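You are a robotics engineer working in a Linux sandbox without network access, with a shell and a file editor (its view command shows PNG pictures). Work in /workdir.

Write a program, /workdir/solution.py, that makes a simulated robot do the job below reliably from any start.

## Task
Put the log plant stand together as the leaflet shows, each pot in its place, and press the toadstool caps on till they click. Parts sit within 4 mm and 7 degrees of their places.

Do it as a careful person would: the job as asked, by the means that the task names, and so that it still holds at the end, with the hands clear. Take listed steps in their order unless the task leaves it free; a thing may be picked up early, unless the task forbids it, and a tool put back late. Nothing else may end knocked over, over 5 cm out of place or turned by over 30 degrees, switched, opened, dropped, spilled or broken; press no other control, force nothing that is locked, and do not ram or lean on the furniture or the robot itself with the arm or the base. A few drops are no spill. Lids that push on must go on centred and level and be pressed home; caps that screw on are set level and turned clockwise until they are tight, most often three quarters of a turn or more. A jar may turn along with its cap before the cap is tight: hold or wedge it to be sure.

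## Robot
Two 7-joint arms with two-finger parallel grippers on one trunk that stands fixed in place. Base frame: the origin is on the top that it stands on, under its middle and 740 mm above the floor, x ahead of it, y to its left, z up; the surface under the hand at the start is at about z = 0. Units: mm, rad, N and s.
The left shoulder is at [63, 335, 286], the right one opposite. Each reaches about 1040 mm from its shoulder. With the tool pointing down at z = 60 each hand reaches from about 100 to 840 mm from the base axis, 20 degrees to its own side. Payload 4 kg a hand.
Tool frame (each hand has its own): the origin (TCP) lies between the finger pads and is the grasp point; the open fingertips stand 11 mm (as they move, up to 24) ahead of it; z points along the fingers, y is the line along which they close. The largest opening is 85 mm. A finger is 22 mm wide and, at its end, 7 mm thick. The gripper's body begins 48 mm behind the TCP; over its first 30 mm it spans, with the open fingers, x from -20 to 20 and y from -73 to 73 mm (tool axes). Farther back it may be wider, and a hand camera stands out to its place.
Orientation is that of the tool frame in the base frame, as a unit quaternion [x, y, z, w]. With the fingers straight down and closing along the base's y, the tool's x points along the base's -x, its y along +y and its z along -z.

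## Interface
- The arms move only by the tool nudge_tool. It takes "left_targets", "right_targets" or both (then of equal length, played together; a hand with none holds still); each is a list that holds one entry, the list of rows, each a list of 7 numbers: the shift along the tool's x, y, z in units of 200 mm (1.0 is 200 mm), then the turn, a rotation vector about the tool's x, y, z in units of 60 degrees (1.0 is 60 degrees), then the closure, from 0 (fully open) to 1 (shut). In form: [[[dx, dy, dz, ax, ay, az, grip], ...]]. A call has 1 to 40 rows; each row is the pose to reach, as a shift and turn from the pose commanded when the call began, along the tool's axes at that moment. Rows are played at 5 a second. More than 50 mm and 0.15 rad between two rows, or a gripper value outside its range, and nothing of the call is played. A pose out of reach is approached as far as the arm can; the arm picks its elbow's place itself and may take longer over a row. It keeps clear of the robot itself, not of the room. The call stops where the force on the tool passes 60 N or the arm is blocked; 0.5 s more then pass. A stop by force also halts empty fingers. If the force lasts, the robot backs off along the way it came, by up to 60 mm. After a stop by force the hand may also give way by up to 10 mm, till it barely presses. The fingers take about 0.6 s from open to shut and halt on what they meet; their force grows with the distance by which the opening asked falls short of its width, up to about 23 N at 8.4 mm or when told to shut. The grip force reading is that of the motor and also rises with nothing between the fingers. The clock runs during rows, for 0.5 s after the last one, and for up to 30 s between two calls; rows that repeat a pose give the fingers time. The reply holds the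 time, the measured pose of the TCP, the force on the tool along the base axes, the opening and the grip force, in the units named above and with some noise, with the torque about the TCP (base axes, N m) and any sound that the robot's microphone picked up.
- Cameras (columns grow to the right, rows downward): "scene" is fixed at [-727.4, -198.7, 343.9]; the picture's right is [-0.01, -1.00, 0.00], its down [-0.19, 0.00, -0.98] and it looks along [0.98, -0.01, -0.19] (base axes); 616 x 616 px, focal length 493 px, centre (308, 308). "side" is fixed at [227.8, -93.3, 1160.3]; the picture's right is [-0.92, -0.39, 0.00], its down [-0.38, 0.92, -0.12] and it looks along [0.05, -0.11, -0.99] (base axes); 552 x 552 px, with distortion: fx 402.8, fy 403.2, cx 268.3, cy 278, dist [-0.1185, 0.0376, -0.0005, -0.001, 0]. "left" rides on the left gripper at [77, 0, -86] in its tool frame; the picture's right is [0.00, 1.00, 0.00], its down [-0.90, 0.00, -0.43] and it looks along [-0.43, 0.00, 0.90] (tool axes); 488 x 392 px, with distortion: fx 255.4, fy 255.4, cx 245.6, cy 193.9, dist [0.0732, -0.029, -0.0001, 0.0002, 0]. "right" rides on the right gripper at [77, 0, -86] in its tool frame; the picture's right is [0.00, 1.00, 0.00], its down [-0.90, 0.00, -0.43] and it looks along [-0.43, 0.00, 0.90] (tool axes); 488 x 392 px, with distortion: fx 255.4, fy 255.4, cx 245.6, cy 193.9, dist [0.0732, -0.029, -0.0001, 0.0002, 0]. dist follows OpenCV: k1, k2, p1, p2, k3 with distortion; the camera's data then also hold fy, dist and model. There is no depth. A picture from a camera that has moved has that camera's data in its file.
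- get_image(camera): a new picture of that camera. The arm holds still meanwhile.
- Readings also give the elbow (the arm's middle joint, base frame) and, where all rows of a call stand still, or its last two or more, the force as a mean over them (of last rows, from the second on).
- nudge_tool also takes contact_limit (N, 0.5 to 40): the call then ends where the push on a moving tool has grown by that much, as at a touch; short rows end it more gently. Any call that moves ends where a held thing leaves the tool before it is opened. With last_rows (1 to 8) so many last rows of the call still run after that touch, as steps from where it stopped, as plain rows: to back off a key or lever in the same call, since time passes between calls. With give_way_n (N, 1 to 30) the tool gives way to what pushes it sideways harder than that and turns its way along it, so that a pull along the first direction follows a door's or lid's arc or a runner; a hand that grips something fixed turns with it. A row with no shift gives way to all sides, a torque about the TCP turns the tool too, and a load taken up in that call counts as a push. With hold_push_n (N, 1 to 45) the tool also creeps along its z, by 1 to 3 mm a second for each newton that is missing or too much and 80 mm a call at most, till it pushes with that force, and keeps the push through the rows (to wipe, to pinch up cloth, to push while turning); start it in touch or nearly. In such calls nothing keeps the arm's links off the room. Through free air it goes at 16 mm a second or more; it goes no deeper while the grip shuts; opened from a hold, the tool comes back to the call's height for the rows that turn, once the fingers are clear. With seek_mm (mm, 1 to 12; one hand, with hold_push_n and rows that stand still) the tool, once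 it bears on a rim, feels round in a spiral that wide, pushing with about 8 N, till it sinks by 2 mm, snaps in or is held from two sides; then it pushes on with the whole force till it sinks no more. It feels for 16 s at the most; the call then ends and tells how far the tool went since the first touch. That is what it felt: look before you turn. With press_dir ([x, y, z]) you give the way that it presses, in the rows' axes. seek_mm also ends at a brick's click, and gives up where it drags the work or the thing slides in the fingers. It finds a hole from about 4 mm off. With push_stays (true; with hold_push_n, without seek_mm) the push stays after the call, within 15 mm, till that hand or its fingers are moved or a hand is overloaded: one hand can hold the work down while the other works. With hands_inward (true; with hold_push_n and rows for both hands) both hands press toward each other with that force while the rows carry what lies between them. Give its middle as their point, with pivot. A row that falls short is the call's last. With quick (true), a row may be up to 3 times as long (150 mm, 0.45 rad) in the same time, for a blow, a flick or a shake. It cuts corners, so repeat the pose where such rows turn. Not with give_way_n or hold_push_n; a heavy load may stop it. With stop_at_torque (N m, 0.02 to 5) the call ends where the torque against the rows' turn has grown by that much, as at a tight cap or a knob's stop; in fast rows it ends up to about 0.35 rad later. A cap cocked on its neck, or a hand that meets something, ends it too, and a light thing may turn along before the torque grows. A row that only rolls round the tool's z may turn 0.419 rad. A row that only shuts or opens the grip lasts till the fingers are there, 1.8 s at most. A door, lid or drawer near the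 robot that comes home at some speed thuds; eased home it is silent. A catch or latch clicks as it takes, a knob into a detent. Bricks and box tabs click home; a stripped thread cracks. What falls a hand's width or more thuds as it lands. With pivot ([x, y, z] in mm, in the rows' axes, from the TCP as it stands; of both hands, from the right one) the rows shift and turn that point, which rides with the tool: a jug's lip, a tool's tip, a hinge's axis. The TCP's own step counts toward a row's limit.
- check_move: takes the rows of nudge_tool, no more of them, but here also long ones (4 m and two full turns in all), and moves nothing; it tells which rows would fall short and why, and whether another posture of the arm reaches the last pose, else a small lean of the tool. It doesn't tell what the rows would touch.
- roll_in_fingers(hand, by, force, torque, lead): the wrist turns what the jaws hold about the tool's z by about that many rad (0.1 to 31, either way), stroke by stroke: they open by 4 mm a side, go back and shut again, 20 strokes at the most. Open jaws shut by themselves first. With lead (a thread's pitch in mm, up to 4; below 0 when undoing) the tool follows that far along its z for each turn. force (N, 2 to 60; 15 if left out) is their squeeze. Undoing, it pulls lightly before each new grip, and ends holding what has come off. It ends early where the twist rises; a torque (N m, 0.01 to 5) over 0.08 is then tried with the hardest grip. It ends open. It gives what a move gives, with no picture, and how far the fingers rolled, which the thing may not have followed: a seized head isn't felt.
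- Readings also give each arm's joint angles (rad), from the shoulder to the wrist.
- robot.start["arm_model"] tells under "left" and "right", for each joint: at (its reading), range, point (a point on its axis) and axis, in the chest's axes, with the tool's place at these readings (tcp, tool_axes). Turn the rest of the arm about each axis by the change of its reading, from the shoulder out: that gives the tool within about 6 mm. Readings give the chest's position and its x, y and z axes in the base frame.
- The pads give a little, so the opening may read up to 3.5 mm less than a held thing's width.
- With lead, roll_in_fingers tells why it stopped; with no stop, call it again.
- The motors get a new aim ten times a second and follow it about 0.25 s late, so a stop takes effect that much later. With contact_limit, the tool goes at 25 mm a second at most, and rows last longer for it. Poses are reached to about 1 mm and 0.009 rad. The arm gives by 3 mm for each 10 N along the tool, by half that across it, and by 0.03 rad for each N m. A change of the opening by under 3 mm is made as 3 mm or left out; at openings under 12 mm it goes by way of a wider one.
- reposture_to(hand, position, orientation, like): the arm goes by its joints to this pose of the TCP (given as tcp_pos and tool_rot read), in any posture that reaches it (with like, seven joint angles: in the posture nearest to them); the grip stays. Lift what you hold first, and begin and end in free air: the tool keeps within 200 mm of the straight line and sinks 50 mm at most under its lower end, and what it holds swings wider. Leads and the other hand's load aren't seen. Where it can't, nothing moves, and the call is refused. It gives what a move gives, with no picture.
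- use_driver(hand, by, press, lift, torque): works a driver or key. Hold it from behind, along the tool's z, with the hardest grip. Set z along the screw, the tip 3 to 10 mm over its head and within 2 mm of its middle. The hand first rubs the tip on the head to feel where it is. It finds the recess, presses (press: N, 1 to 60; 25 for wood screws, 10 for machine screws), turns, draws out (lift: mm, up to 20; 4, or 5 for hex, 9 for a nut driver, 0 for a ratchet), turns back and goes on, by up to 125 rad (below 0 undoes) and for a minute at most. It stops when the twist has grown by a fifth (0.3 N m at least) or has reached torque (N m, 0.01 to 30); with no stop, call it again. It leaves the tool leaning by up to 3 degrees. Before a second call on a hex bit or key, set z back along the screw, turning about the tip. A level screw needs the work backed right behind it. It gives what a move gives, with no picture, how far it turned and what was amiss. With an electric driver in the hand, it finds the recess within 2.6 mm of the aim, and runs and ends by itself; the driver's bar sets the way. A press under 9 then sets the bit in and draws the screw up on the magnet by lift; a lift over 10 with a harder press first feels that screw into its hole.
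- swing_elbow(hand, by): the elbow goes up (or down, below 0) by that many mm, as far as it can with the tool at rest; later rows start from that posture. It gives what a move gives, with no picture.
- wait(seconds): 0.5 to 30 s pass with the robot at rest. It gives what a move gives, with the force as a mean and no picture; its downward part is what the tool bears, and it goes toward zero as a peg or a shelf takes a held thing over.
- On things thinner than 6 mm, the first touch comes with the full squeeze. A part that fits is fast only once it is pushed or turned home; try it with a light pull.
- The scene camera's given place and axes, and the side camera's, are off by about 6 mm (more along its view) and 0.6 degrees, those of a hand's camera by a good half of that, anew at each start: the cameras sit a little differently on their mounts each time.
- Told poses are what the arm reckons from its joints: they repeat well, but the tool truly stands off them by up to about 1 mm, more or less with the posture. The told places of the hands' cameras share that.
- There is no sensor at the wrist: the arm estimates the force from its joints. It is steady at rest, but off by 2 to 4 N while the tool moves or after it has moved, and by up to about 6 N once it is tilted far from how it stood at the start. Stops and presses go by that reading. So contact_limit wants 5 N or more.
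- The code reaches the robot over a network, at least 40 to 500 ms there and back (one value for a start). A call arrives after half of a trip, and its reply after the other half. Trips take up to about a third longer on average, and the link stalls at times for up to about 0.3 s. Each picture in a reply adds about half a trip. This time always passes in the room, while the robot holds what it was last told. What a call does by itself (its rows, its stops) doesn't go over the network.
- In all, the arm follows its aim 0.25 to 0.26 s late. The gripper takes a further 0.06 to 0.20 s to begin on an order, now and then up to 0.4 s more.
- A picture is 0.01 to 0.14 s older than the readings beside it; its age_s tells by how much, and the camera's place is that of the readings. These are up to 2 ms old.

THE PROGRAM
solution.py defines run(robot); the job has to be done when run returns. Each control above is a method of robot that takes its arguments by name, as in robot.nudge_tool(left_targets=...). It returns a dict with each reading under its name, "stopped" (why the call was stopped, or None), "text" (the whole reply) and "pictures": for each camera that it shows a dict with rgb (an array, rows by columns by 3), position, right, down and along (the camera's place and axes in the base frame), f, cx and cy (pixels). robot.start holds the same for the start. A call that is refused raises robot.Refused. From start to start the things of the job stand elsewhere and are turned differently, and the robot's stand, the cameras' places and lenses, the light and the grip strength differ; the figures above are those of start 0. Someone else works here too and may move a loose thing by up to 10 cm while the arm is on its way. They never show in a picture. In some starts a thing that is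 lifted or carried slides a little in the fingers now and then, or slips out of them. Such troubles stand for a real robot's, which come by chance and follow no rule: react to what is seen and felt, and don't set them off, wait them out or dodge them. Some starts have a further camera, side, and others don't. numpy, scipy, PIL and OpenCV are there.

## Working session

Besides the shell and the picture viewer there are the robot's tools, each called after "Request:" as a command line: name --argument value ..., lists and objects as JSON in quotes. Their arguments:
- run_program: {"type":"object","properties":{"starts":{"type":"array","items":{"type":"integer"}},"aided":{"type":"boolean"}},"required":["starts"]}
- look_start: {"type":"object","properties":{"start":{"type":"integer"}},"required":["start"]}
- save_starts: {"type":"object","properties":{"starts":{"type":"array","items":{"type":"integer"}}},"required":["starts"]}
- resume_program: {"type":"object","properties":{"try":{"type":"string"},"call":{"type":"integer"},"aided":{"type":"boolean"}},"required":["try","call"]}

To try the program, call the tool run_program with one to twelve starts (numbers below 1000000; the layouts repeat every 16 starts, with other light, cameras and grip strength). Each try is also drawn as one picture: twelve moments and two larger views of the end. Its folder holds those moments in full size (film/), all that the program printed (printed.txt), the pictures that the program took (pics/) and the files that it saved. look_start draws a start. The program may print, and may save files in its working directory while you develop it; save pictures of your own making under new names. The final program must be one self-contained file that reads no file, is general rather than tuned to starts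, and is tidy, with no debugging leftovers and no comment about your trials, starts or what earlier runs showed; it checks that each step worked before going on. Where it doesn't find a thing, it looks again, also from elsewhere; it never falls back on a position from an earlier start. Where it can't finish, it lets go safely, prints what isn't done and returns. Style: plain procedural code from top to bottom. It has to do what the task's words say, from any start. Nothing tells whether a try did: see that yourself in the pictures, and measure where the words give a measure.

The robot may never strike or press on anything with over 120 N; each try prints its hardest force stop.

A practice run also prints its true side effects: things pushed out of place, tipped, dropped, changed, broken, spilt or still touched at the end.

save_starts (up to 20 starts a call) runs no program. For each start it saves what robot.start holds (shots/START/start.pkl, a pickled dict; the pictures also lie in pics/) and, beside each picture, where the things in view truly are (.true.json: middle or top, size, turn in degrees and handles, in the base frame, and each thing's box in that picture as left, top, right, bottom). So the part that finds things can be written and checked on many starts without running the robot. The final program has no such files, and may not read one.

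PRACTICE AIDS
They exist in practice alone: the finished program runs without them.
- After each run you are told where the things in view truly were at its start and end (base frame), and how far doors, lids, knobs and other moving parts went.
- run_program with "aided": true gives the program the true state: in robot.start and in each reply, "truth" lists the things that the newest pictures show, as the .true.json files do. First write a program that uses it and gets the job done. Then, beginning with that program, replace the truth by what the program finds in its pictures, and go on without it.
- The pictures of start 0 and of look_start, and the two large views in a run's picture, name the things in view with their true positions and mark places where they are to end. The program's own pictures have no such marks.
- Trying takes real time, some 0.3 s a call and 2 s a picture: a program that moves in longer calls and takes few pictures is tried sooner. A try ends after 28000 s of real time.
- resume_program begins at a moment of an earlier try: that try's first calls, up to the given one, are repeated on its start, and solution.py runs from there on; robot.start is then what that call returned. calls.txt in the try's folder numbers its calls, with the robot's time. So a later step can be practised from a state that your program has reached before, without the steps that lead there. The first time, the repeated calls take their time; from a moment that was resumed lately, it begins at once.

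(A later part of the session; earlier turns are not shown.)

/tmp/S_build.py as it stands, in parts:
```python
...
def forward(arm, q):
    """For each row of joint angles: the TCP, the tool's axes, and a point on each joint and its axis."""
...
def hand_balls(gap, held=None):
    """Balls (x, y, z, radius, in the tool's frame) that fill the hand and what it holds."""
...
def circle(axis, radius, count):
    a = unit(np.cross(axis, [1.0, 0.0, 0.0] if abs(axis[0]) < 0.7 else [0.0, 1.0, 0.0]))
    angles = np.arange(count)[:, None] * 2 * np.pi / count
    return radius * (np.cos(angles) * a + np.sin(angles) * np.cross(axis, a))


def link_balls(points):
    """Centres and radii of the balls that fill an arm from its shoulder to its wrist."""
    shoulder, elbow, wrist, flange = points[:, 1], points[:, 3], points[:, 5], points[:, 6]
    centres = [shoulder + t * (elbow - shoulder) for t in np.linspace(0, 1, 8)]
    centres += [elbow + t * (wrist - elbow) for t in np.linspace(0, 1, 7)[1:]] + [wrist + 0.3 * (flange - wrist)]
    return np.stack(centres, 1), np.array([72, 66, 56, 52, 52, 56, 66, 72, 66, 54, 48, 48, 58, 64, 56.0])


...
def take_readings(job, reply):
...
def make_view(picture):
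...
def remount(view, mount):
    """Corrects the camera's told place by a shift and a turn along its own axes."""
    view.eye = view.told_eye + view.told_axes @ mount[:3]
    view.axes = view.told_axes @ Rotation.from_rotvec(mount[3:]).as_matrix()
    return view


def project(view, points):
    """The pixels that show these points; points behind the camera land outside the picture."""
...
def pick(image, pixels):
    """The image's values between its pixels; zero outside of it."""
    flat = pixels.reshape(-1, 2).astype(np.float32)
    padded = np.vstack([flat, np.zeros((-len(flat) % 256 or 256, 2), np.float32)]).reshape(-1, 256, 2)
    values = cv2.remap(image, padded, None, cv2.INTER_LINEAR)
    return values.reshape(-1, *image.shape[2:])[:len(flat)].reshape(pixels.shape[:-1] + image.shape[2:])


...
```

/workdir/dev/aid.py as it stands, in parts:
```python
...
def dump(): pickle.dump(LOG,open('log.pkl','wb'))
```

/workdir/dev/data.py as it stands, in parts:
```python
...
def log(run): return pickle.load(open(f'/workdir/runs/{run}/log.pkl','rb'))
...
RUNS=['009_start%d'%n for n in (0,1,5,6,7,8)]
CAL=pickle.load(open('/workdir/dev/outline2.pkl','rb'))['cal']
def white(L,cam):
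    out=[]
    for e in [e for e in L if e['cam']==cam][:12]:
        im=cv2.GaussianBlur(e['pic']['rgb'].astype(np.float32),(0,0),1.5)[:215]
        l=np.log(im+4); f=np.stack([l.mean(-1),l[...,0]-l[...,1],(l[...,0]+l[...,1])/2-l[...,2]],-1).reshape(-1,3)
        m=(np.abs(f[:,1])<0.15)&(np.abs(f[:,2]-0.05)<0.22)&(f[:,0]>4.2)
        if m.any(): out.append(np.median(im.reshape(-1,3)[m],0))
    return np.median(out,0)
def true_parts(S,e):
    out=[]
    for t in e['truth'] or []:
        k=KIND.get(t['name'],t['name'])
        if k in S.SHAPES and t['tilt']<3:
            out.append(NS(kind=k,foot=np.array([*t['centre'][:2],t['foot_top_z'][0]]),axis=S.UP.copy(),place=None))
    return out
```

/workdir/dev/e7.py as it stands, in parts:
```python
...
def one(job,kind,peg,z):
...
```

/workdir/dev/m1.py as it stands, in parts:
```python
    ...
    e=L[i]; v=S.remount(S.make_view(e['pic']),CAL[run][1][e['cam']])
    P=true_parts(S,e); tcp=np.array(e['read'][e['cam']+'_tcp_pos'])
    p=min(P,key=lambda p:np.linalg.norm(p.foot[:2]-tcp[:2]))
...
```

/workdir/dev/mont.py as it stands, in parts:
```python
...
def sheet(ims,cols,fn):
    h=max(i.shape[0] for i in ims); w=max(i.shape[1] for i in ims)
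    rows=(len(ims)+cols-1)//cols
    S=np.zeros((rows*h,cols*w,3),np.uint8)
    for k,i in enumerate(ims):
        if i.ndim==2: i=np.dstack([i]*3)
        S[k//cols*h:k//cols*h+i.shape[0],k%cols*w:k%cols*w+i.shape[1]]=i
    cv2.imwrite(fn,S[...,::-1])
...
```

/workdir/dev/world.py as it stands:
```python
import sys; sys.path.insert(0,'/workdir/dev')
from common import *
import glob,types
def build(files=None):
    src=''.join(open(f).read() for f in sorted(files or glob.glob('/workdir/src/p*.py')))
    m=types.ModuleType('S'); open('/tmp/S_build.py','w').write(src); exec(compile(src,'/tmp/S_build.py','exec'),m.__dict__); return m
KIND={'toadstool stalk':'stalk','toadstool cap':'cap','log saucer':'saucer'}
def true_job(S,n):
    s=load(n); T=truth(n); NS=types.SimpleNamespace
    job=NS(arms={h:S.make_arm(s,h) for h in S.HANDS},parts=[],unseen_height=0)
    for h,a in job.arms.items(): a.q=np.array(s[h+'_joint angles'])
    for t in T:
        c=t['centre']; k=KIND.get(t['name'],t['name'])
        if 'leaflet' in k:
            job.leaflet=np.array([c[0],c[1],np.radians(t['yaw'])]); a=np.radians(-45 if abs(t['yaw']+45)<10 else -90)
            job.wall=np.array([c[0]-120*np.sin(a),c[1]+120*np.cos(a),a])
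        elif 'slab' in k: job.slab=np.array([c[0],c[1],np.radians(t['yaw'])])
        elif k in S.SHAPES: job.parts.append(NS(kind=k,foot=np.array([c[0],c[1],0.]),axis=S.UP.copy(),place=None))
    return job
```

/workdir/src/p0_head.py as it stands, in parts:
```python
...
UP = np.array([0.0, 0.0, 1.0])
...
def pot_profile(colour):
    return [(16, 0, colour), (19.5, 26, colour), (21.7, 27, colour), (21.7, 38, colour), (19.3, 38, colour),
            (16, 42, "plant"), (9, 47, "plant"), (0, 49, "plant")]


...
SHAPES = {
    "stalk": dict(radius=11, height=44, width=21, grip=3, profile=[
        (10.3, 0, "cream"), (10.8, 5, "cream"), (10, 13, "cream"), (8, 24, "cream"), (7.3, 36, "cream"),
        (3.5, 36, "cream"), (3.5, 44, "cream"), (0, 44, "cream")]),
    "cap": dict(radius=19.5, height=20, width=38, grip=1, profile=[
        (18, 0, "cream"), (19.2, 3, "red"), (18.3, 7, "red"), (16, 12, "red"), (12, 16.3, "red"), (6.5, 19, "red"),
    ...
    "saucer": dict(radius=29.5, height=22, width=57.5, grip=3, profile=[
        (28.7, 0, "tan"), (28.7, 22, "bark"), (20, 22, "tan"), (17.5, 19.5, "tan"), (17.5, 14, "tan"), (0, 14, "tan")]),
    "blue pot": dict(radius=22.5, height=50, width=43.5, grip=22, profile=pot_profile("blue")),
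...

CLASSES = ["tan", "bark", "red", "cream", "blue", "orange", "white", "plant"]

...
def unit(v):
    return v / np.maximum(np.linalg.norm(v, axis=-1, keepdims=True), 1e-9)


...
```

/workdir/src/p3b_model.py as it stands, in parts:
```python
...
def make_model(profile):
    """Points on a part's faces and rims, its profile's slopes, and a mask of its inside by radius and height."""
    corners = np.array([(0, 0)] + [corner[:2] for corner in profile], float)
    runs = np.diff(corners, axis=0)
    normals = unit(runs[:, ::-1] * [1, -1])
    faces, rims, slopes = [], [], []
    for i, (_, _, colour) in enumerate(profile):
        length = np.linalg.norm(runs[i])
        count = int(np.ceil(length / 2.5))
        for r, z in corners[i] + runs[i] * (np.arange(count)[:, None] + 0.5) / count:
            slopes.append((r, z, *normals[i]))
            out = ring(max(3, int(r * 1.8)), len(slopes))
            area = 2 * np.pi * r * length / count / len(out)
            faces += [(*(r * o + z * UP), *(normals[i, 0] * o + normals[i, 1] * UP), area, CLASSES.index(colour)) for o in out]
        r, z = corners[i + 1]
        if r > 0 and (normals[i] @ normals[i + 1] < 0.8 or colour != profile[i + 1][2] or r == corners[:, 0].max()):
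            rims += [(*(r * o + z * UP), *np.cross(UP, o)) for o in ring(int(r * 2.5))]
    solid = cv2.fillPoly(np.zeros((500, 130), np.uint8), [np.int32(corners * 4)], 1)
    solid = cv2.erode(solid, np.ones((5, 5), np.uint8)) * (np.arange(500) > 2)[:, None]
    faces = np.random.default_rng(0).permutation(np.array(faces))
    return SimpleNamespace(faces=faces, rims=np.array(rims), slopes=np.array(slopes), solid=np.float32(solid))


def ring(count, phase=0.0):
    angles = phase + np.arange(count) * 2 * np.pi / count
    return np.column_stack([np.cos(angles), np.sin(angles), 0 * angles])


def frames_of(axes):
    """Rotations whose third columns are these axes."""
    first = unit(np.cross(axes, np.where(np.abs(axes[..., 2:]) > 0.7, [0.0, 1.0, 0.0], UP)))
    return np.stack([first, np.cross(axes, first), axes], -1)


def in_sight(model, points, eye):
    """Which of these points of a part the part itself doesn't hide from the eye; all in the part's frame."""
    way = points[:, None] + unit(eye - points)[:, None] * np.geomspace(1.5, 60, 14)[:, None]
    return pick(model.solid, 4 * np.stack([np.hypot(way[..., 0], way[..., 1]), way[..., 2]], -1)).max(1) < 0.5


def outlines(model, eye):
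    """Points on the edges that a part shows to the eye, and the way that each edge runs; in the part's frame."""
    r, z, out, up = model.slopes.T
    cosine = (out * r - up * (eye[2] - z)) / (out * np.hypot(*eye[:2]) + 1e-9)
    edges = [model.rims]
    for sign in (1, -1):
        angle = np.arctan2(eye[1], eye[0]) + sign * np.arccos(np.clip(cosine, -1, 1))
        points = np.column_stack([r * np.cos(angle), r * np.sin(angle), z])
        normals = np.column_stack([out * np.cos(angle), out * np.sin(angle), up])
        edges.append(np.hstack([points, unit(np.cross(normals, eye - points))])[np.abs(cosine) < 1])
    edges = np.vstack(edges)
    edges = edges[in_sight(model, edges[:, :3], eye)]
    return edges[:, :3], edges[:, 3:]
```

View /workdir/view/v.png

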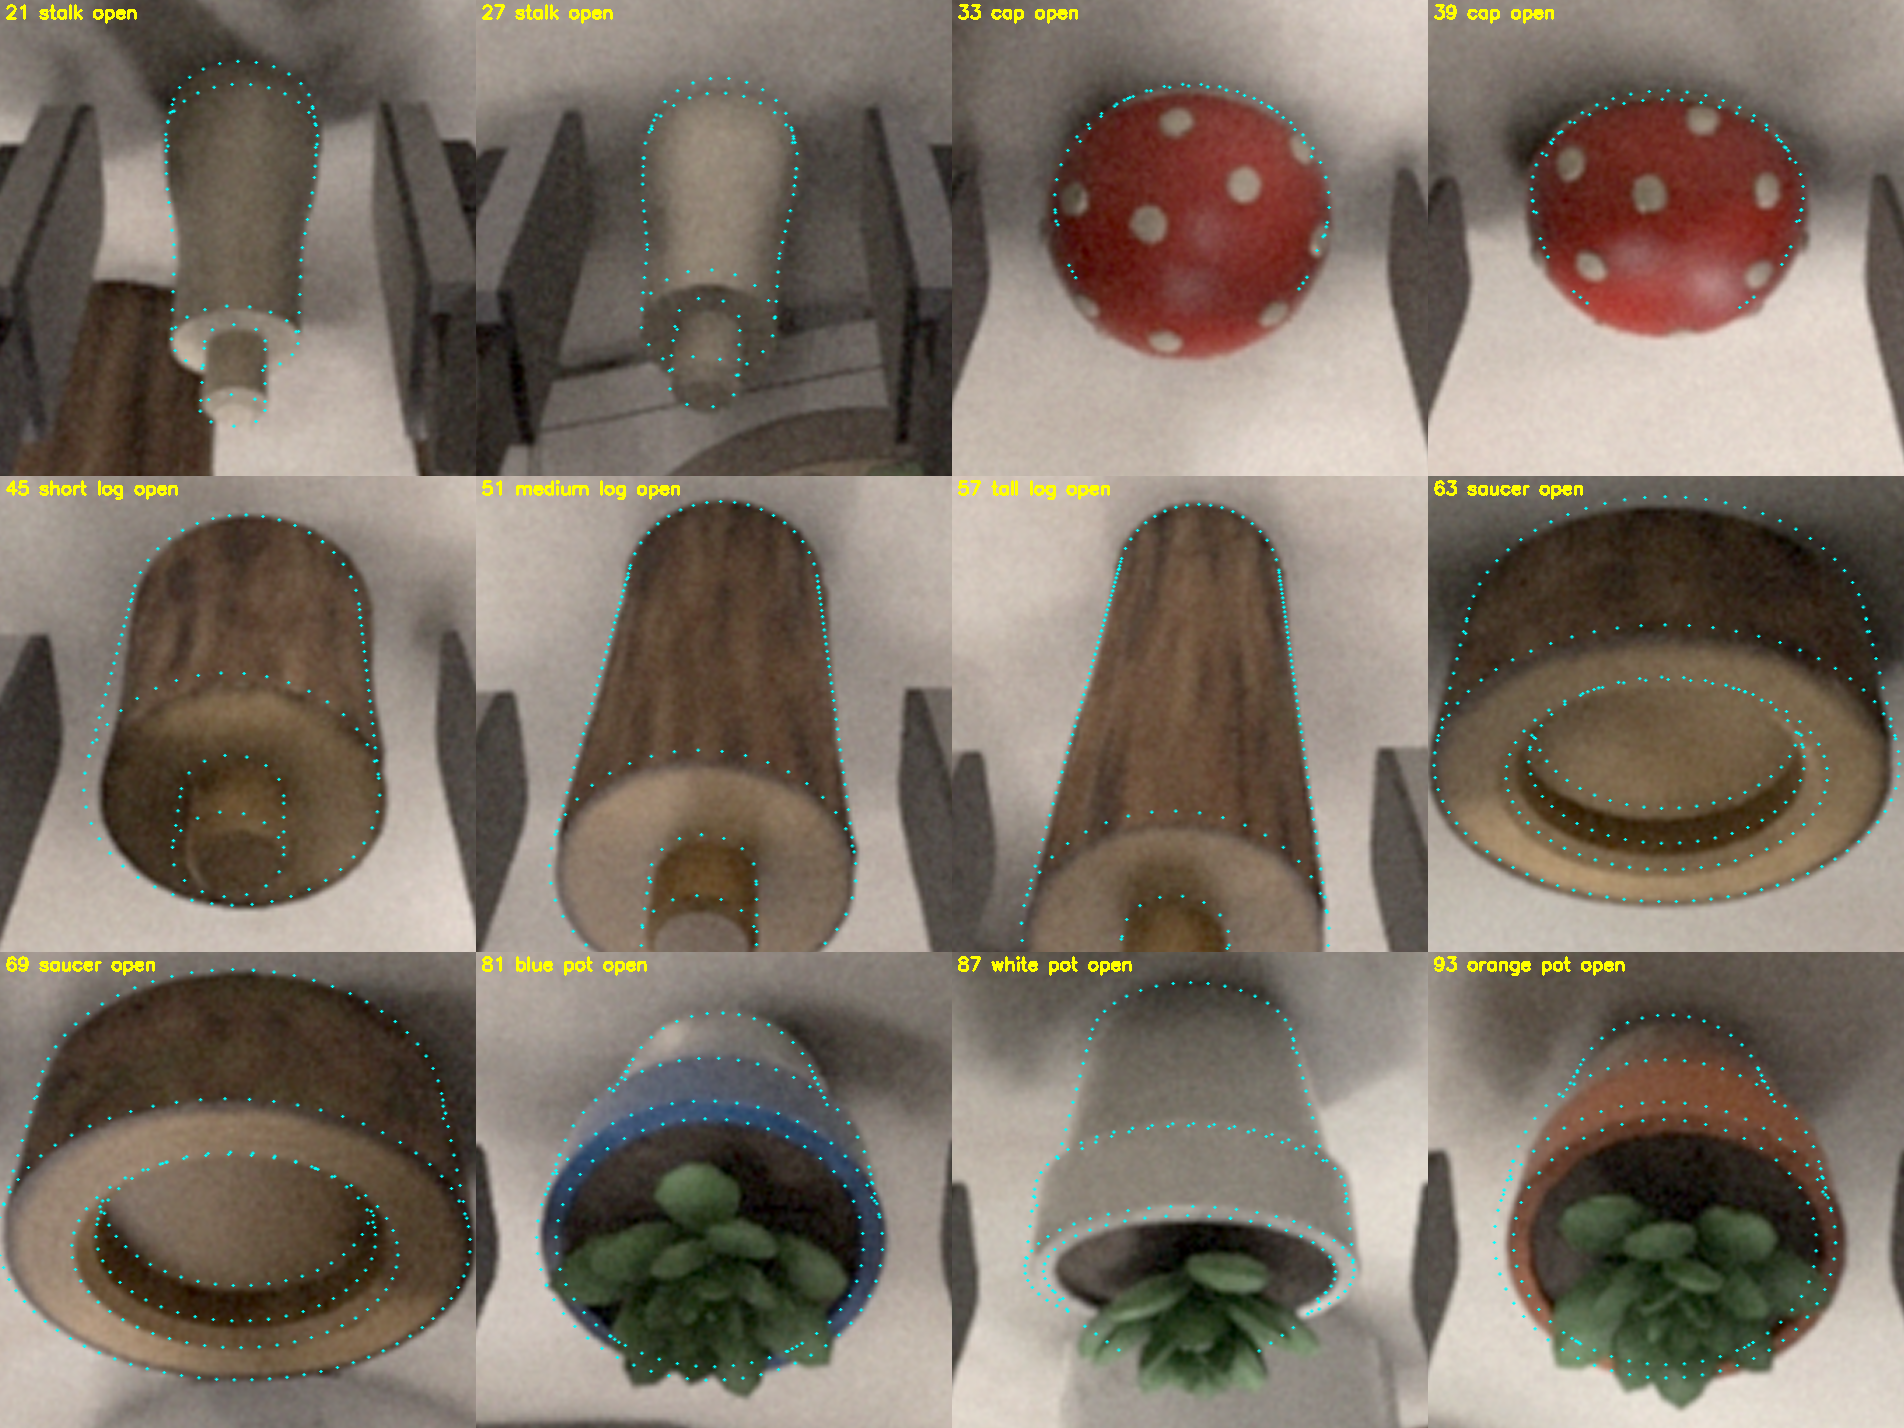

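```bash
cd /workdir && python3 - <<'E'
s=open('src/p0_head.py').read()
s=s.replace('(20, 22, "tan"), (17.5, 19.5, "tan"), (17.5, 14, "tan")','(17.8, 22, "tan"), (17.8, 14, "tan")')
s=s.replace('''(19.3, 38, colour),
            (16, 42, "plant"), (9, 47, "plant"), (0, 49, "plant")]''','''(19.3, 38, colour),
            (19, 36.5, "soil"), (11, 37, "soil"), (15, 44, "leaf"), (8, 48, "leaf"), (0, 49, "leaf")]''')
s=s.replace('"white", "plant"]','"white", "soil", "leaf"]')
s=s.replace('(10.3, 0, "cream"), (10.8, 5','(9.6, 0, "cream"), (10.7, 6')
open('src/p0_head.py','w').write(s)
s=open('src/p3b_model.py').read()
a=s.index('    faces, rims, slopes = [], [], []'); b=s.index('    solid = cv2.fillPoly')
s=s[:a]+'''    faces, rims, slopes = [], [], []
    for i, (_, _, colour) in enumerate(profile):
        length = np.linalg.norm(runs[i])
        count = int(np.ceil(length / 2.5))
        crisp = colour not in ("soil", "leaf")
        for r, z in corners[i] + runs[i] * (np.arange(count)[:, None] + 0.5) / count:
            out = ring(max(3, int(r * 1.8)), len(faces))
            area = 2 * np.pi * r * length / count / len(out)
            faces += [(*(r * o + z * UP), *(normals[i, 0] * o + normals[i, 1] * UP), area, CLASSES.index(colour)) for o in out]
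            slopes += [(r, z, *normals[i])] * crisp
        r, z = corners[i + 1]
        if r > 0 and crisp:
            sharp = normals[i] @ normals[i + 1] < 0.8 or colour != profile[i + 1][2]
            rims += [(*(r * o + z * UP), *np.cross(UP, o), *(normals[i, 0] * o + normals[i, 1] * UP),
                      *(normals[i + 1, 0] * o + normals[i + 1, 1] * UP), sharp) for o in ring(int(r * 2.5))]
'''+s[b:]
s=s.replace('''    edges = [model.rims]
''','''    below, above = (np.sum(model.rims[:, k:k + 3] * (eye - model.rims[:, :3]), 1) > 0 for k in (6, 9))
    edges = [model.rims[(below != above) | (below & (model.rims[:, 12] > 0)), :6]]
''')
open('src/p3b_model.py','w').write(s)
E
cat > dev/c1.py <<'E'
from data import *
S=build(); M={k:S.make_model(v['profile']) for k,v in S.SHAPES.items()}
X={c:[] for c in S.CLASSES+['table','finger']}
rng=np.random.default_rng(0)
def feats(rgb,w):
    x=cv2.GaussianBlur(rgb,(0,0),0.8)/w; m=x.mean(-1)+0.06
    return np.float32(np.stack([np.log(m),(x[...,0]-x[...,1])/m,((x[...,0]+x[...,1])/2-x[...,2])/m],-1))
for run in RUNS:
    L=log(run); W={c:white(L,c) for c in S.HANDS}
    for e in L:
        if e['cam'] not in S.HANDS or not e['tag'].endswith(('survey','cal','hover','open')): continue
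        v=S.remount(S.make_view(e['pic']),CAL[run][1][e['cam']]); F=feats(v.rgb,W[e['cam']])
        tcp=np.array(e['read'][e['cam']+'_tcp_pos']); P=true_parts(S,e)
        for p in P:
            if p.foot[2]>1: continue
            near=e['tag'].startswith(p.kind) and np.linalg.norm(p.foot[:2]-tcp[:2])<25
            f=M[p.kind].faces; eye=v.eye-p.foot
            cos=np.sum(f[:,3:6]*S.unit(eye-f[:,:3]),1); ok=(cos>0.1)&S.in_sight(M[p.kind],f[:,:3],eye)
            px=S.project(v,f[:,:3]+p.foot)
            if not near and (px[:,1].max()>212 or px[:,1].min()<2 or px[:,0].min()<2 or px[:,0].max()>485): continue
            ed=S.project(v,S.outlines(M[p.kind],eye)[0]+p.foot)
            d=np.linalg.norm(px[:,None]-ed,axis=-1).min(1); ok&=d>1.5
            if not ok.any(): continue
            w=(f[:,6]*cos*ok); i=rng.choice(len(f),60,p=w/w.sum())
            for c,val in zip(f[i,7],S.pick(F,px[i])): X[S.CLASSES[int(c)]].append(val)
            q=p.foot+S.ring(20)*(S.SHAPES[p.kind]['radius']+8); qq=S.project(v,q)
            hull=cv2.convexHull(np.float32(px))
            for a in qq:
                if cv2.pointPolygonTest(hull,tuple(map(float,a)),True)<-3 and 2<a[1]<212 and 2<a[0]<485: X['table'].append(S.pick(F,a[None])[0])
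        X['finger']+=list(F[370:390:4,5:60:8].reshape(-1,3))
X={k:np.array(v) for k,v in X.items()}; pickle.dump(X,open('classes.pkl','wb'))
ims=[]
for k,x in X.items():
    print(k,len(x),np.percentile(x,[5,50,95],axis=0).T.round(2).tolist())
    def H(u,v,ru,rv):
        h=np.histogram2d(v,u,bins=(240,240),range=(rv,ru))[0][::-1]; h=np.uint8(255*np.clip(np.log1p(cv2.GaussianBlur(h,(0,0),1)*20000/len(u))/3.5,0,1)); h=cv2.applyColorMap(h,cv2.COLORMAP_INFERNO)[...,::-1].copy()
        cv2.line(h,(int(-ru[0]/(ru[1]-ru[0])*240),0),(int(-ru[0]/(ru[1]-ru[0])*240),240),(90,90,90)); y=int(rv[1]/(rv[1]-rv[0])*240); cv2.line(h,(0,y),(240,y),(90,90,90)); cv2.rectangle(h,(0,0),(239,239),(255,255,255)); return h
    im=np.hstack([H(x[:,1],x[:,2],(-.8,1.6),(-1.2,1.2)),H(x[:,0],x[:,2],(-3,1),(-.6,1))]); cv2.putText(im,k,(5,18),0,.6,(255,255,0),2); ims.append(im)
sheet(ims,3,'/workdir/view/v.png')
E
cd dev; time python3 c1.py
```

```text
tan 5887 [[-1.25, -0.3, 0.01], [0.13, 0.17, 0.25], [0.21, 0.31, 0.43]]
bark 2753 [[-1.77, -1.22, -0.9], [0.14, 0.23, 0.3], [0.22, 0.32, 0.4]]
red 3780 [[-1.33, -0.63, -0.14], [0.28, 1.02, 1.35], [0.21, 0.58, 0.77]]
cream 3360 [[-1.02, -0.27, 0.04], [0.02, 0.04, 0.07], [0.07, 0.11, 0.16]]
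blue 268 [[-1.37, -0.85, -0.3], [-0.27, -0.13, -0.0], [-0.58, -0.29, 0.04]]
orange 400 [[-1.43, -0.76, -0.39], [0.02, 0.42, 0.56], [0.12, 0.37, 0.5]]
white 317 [[-1.13, -0.47, 0.07], [-0.04, 0.01, 0.04], [-0.03, 0.04, 0.1]]
soil 1207 [[-1.94, -1.06, -0.46], [-0.32, -0.04, 0.37], [-0.19, 0.16, 0.39]]
leaf 2008 [[-2.01, -1.02, -0.55], [-0.41, -0.33, -0.02], [0.13, 0.23, 0.33]]
table 4367 [[-0.73, -0.08, 0.2], [-0.01, 0.0, 0.03], [-0.02, 0.0, 0.04]]
finger 9520 [[-2.49, -1.73, -1.06], [-0.04, 0.03, 0.1], [-0.05, 0.04, 0.13]]
real	0m6.085s
user	0m5.992s
sys	0m0.249s
```

View /workdir/view/v.png

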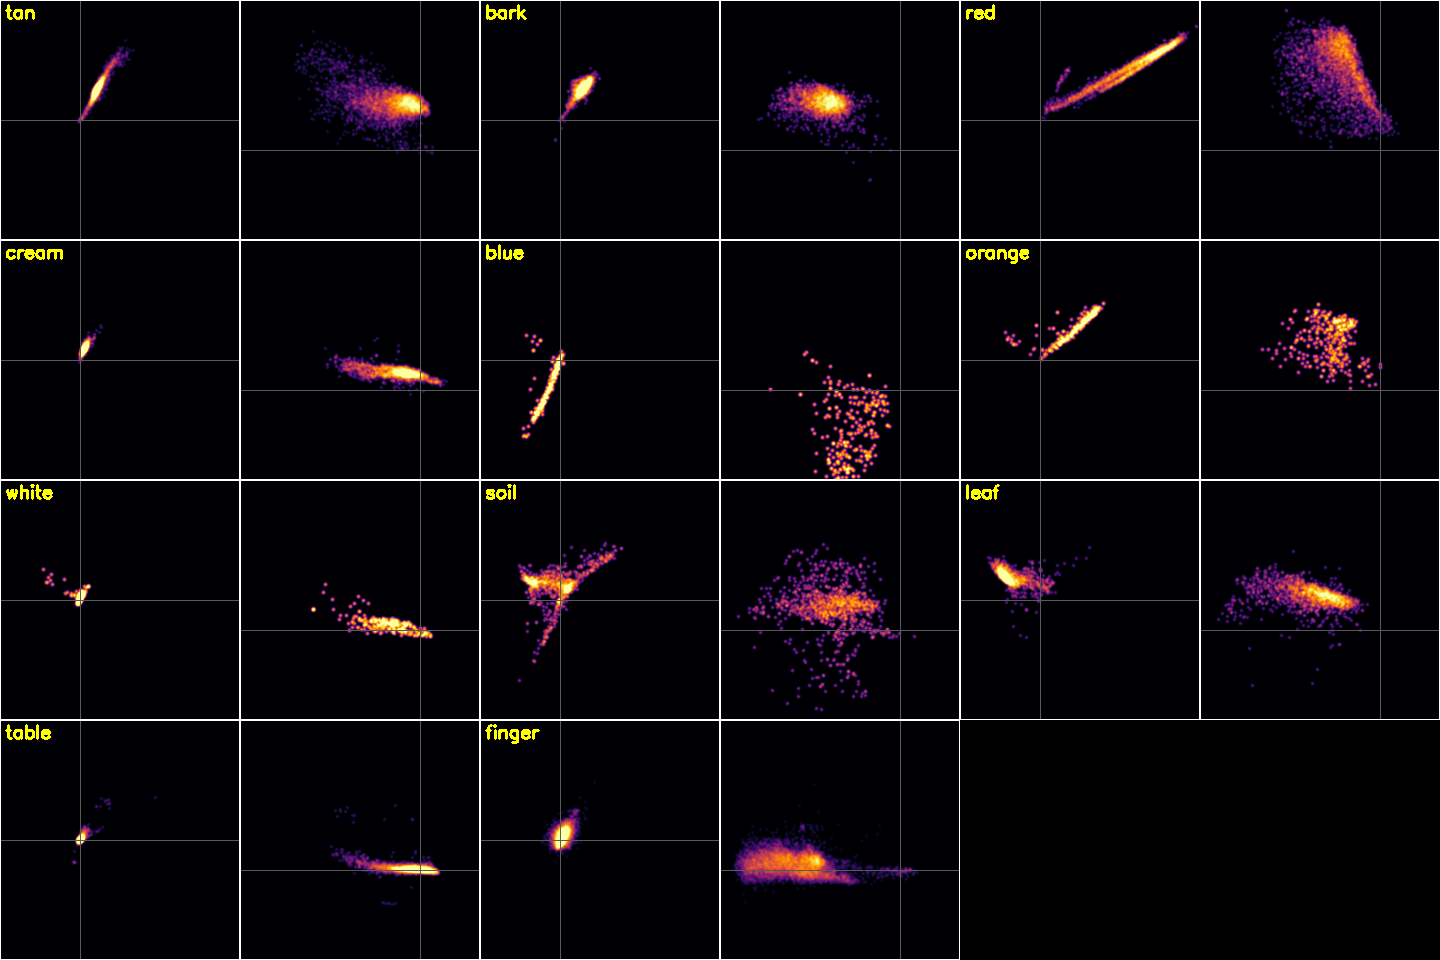

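```bash
cd /workdir && python3 - <<'E'
s=open('src/p0_head.py').read()
s=s.replace('''CLASSES = ["tan", "bark", "red", "cream", "blue", "orange", "white", "soil", "leaf"]
''','''# Colours as against the table top: hue in degrees, the range of saturation and that of log brightness.
COLOURS = {
    "tan": (61, 0.25, 0.55, -0.9, 1), "bark": (54, 0.25, 0.55, -3, -0.85), "red": (30, 0.65, 1.8, -3, 1),
    "cream": (69, 0.095, 0.18, -1, 1), "blue": (-115, 0.12, 0.8, -3, 1), "orange": (41, 0.3, 0.78, -3, 1),
    "white": (75, -0.03, 0.08, -1.1, 1), "soil": (95, 0, 0.3, -3, -0.9), "leaf": (145, 0.22, 0.6, -3, 1),
}
''')
open('src/p0_head.py','w').write(s)
s=open('src/p3b_model.py').read()
s=s.replace('CLASSES.index(colour)','list(COLOURS).index(colour)')
open('src/p3b_model.py','w').write(s)
E
cat >> src/p3a_view.py <<'E'


def table_colour(views):
    """The colour that the table top has in this camera: the commonest light, nearly grey one."""
    rgb = np.vstack([cv2.GaussianBlur(view.rgb, (0, 0), 1.5)[::4, ::4].reshape(-1, 3) for view in views])
    chroma = chroma_of(rgb) / (rgb.mean(1, keepdims=True) + 8)
    light = (rgb.mean(1) > 0.6 * np.percentile(rgb.mean(1), 90)) & (np.abs(chroma - [0.05, 0.1]).max(1) < 0.17)
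    middle = np.median(chroma[light], 0)
    return np.median(rgb[light & (np.abs(chroma - middle).max(1) < 0.06)], 0)


def chroma_of(rgb):
    return np.stack([rgb[..., 0] - rgb[..., 1], (rgb[..., 0] + rgb[..., 1]) / 2 - rgb[..., 2]], -1)


def develop(view, white):
    """Adds maps to a view: how well each pixel fits each colour (-1 to 1), its edges, and its woody warmth."""
    rgb = cv2.GaussianBlur(view.rgb, (0, 0), 0.8) / np.float32(white)
    light, chroma = rgb.mean(-1) + 0.06, chroma_of(rgb)
    red, yellow = np.moveaxis(chroma / light[..., None], -1, 0)
    level = np.log(light)
    view.colours = np.empty((len(COLOURS), *light.shape), np.float32)
    for i, (name, (hue, least, most, darkest, brightest)) in enumerate(COLOURS.items()):
        c, s = np.float32(np.cos(np.radians(hue))), np.float32(np.sin(np.radians(hue)))
        along, across = red * c + yellow * s, yellow * c - red * s
        nearest = np.clip(along, least, most)
        spread = 0.012 + 0.005 / light + (0.25 if name in ("leaf", "soil") else 0.08) * np.abs(nearest)
        off = (np.hypot(along - nearest, across) / spread) ** 2 + ((level - np.clip(level, darkest, brightest)) / 0.4) ** 2
        view.colours[i] = (1.2 if name == "white" else 2) * np.exp(-off / 2) - 1
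    layers = np.dstack([light, 2.5 * chroma])
    local = cv2.GaussianBlur(light, (0, 0), 3)[..., None] * 8
    gx, gy = cv2.Sobel(layers, -1, 1, 0) / local, cv2.Sobel(layers, -1, 0, 1) / local
    tensor = np.dstack([(gx * gx).sum(-1), (gx * gy).sum(-1), (gy * gy).sum(-1)])
    view.edges = tensor / (cv2.GaussianBlur(np.sqrt(tensor[..., 0] + tensor[..., 2]), (0, 0), 4)[..., None] + 0.03) ** 2
    view.warmth = rgb[..., 0] - rgb[..., 2]
    return view


def blot(view, mask, points):
    """Clears the mask where the body that these points span shows."""
    if ((points - view.eye) @ view.axes[:, 2]).max() > 5:
        cv2.fillConvexPoly(mask, cv2.convexHull(np.int32(np.round(project(view, points)))), 0)


def blot_balls(view, mask, centres, radii):
    for centre, radius in zip(centres, radii):
        span = np.linalg.norm(centre - view.eye)
        sight = (centre - view.eye) / span
        if span > radius + 5 and sight @ view.axes[:, 2] > 0.62 - radius / span:
            blot(view, mask, centre + circle(sight, radius * span / np.sqrt(span ** 2 - radius ** 2), 12))


def hull_of(part, margin=0.0):
    shape = SHAPES[part.kind]
    rim = part.foot + circle(part.axis, shape["radius"] + margin, 14)
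    return np.vstack([rim, rim + shape["height"] * part.axis])


def mask_robot(job, view):
    """Notes which pixels are free of the arms, of what they hold and of the mast."""
    view.free = np.ones(view.rgb.shape[:2], np.float32)
    for arm in job.arms.values():
        balls = hand_balls(arm.gap, arm.held)
        centres, radii = link_balls(forward(arm, arm.q)[2])
        blot_balls(view, view.free, centres[0], radii - 4)
        blot_balls(view, view.free, arm.shoulder * [1, 1, 0] + np.arange(30, 290, 40)[:, None] * UP, [50] * 7)
        blot_balls(view, view.free, arm.position + balls[:, :3] @ arm.rot.T, balls[:, 3])
    blot(view, view.free, np.vstack([50 * ring(14), 50 * ring(14) + 72 * UP]))
    blot(view, view.free, np.array([(x, y, z) for x in (-120, 72) for y in (-28, 28) for z in (72, 95.0)]))
    rise = np.arange(0, 760, 20)[:, None]
    blot_balls(view, view.free, [-5, 0, 95] + rise * [-0.25, 0, 1], [22] * len(rise))
E
cat >> src/p3b_model.py <<'E'


def middle_of(part):
    return part.foot + part.axis * SHAPES[part.kind]["height"] / 2


def looks_of(job, part, view, mask):
    """The edges and patches of colour that the view should show of the part, and the share of it in sight."""
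    model, frame = job.models[part.kind], frames_of(part.axis)
    eye = (view.eye - part.foot) @ frame
    points, runs = outlines(model, eye)
    points, runs = part.foot + points @ frame.T, runs @ frame.T
    pixels = project(view, points)
    clear = pick(mask, pixels) > 0.9
    runs = unit(project(view, points + runs) - pixels)[clear]
    faces = model.faces[:500]
    areas = faces[:, 6] * np.sum(faces[:, 3:6] * unit(eye - faces[:, :3]), 1)
    shown = np.flatnonzero(areas > 0)[:200]
    shown = shown[in_sight(model, faces[shown, :3], eye)]
    patches = part.foot + faces[shown, :3] @ frame.T
    weights = areas[shown] / areas[shown].sum() * (pick(mask, project(view, patches)) > 0.9)
    return SimpleNamespace(view=view, points=np.vstack([points[clear], patches]), runs=runs, weights=weights,
                           colours=faces[shown, 7].astype(int), share=weights.sum(), edge_count=len(points))


def agreement(looks, middle, moves):
    """How well the picture's edges and colours agree with these looks, after each small shift and turn."""
    view, count = looks.view, len(looks.runs)
    points = looks.points + moves[:, None, :3] + np.cross(moves[:, None, 3:], looks.points - middle)
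    pixels = project(view, points)
    xx, xy, yy = np.moveaxis(pick(view.edges, pixels[:, :count]), -1, 0)
    x, y = looks.runs.T
    along = np.maximum(xx * x * x + 2 * xy * x * y + yy * y * y, 0)
    edges = (np.sqrt(np.maximum(xx + yy - along, 0)) - np.sqrt(along)).sum(1) / looks.edge_count
    colours = sum(pick(view.colours[c], pixels[:, count:][:, looks.colours == c]) @ looks.weights[looks.colours == c]
                  for c in np.unique(looks.colours))
    return edges, colours


def fit_part(job, part, views, masks, freedom, rounds=6):
    """The pose near the part's own that best fits the views; freedom's rows are its likely shifts and turns."""
    part = SimpleNamespace(kind=part.kind, foot=part.foot, axis=part.axis, place=None)
    freedom = np.array(freedom, float)
    moved = np.zeros(len(freedom))
    for reach in list(np.geomspace(1.2, 0.15 / np.abs(freedom[:, :3]).max(), rounds)) + [0]:
        looks = [looks_of(job, part, view, mask) for view, mask in zip(views, masks)]
        looks = [one for one in looks if one.share > 0.25]
        part.seen = sum(one.share for one in looks)
        part.edges = part.colours = 0.0
        if not looks:
            break
        tries = job.random.normal(0, reach, (50 * len(freedom) + 20 if reach else 1, len(freedom)))
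        tries[0] = 0
        middle = middle_of(part)
        edges, colours = np.sum([agreement(one, middle, tries @ freedom) for one in looks], 0) / part.seen
        best = np.argmax(edges + colours - 0.02 * np.sum((moved + tries) ** 2, 1))
        moved += tries[best]
        shift, turn = np.split(tries[best] @ freedom, 2)
        part.axis = Rotation.from_rotvec(turn).apply(part.axis)
        part.foot = middle + shift - part.axis * SHAPES[part.kind]["height"] / 2
        part.edges, part.colours = edges[best], colours[best]
    return part


def on_the_flat(spread):
    return spread * np.eye(6)[:2]
E
cat >> dev/data.py <<'E'
def job_for(S,run):
    n=int(run.split('start')[1])%16
    job=true_job(S,n); job.random=np.random.default_rng(0)
    job.models={k:S.make_model(v['profile']) for k,v in S.SHAPES.items()}
    return job
def whites(S,L): return {c:S.table_colour([S.make_view(e['pic']) for e in L[:20] if e['cam']==c]) for c in S.HANDS}
def view_of(S,job,e,W,mounts=None):
    v=S.make_view(e['pic'])
    if mounts: S.remount(v,mounts[e['cam']])
    S.take_readings(job,e['read']); S.develop(v,W[e['cam']]); S.mask_robot(job,v); v.cam=e['cam']; return v
def draw(S,job,im,v,p,col=(0,255,255),Z=1):
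    fr=S.frames_of(p.axis); pts,_=S.outlines(job.models[p.kind],(v.eye-p.foot)@fr)
    for q in (S.project(v,pts@fr.T+p.foot)+0.5)*Z-0.5:
        if np.abs(q).max()<3000: cv2.circle(im,tuple(np.int32(q*16)),8*Z,col,-1,cv2.LINE_AA,4)
E
cat > dev/c2.py <<'E'
from data import *
S=build(); ims=[]
for run,i in eval(sys.argv[1]):
    L=log(run); job=job_for(S,run); W=whites(S,L); v=view_of(S,job,L[i],W,CAL[run][1])
    pal=np.array([(220,170,90),(110,60,20),(255,0,0),(255,255,120),(0,60,255),(255,120,0),(200,200,200),(60,60,90),(0,220,0)])
    im=np.uint8(v.rgb); im[v.free<.5]=im[v.free<.5]//2+np.uint8([100,0,100]); ims.append(im)
    C=v.colours.copy(); C[6]=np.minimum(C[6],0.05)
    ims.append(np.uint8(pal[C.argmax(0)]*(C.max(0)>0)[...,None]))
    ims.append(np.uint8(np.clip(v.colours[3]*127+128,0,255)))
    ims.append(np.uint8(np.clip(np.sqrt(v.edges[...,0]+v.edges[...,2])*100,0,255)))
sheet(ims,4,'/workdir/view/v.png')
E
cd dev; time python3 c2.py "[('009_start7',1),('009_start7',6),('009_start0',0),('009_start1',21)]"
```

```text
real	0m1.519s
user	0m1.516s
sys	0m0.180s
```

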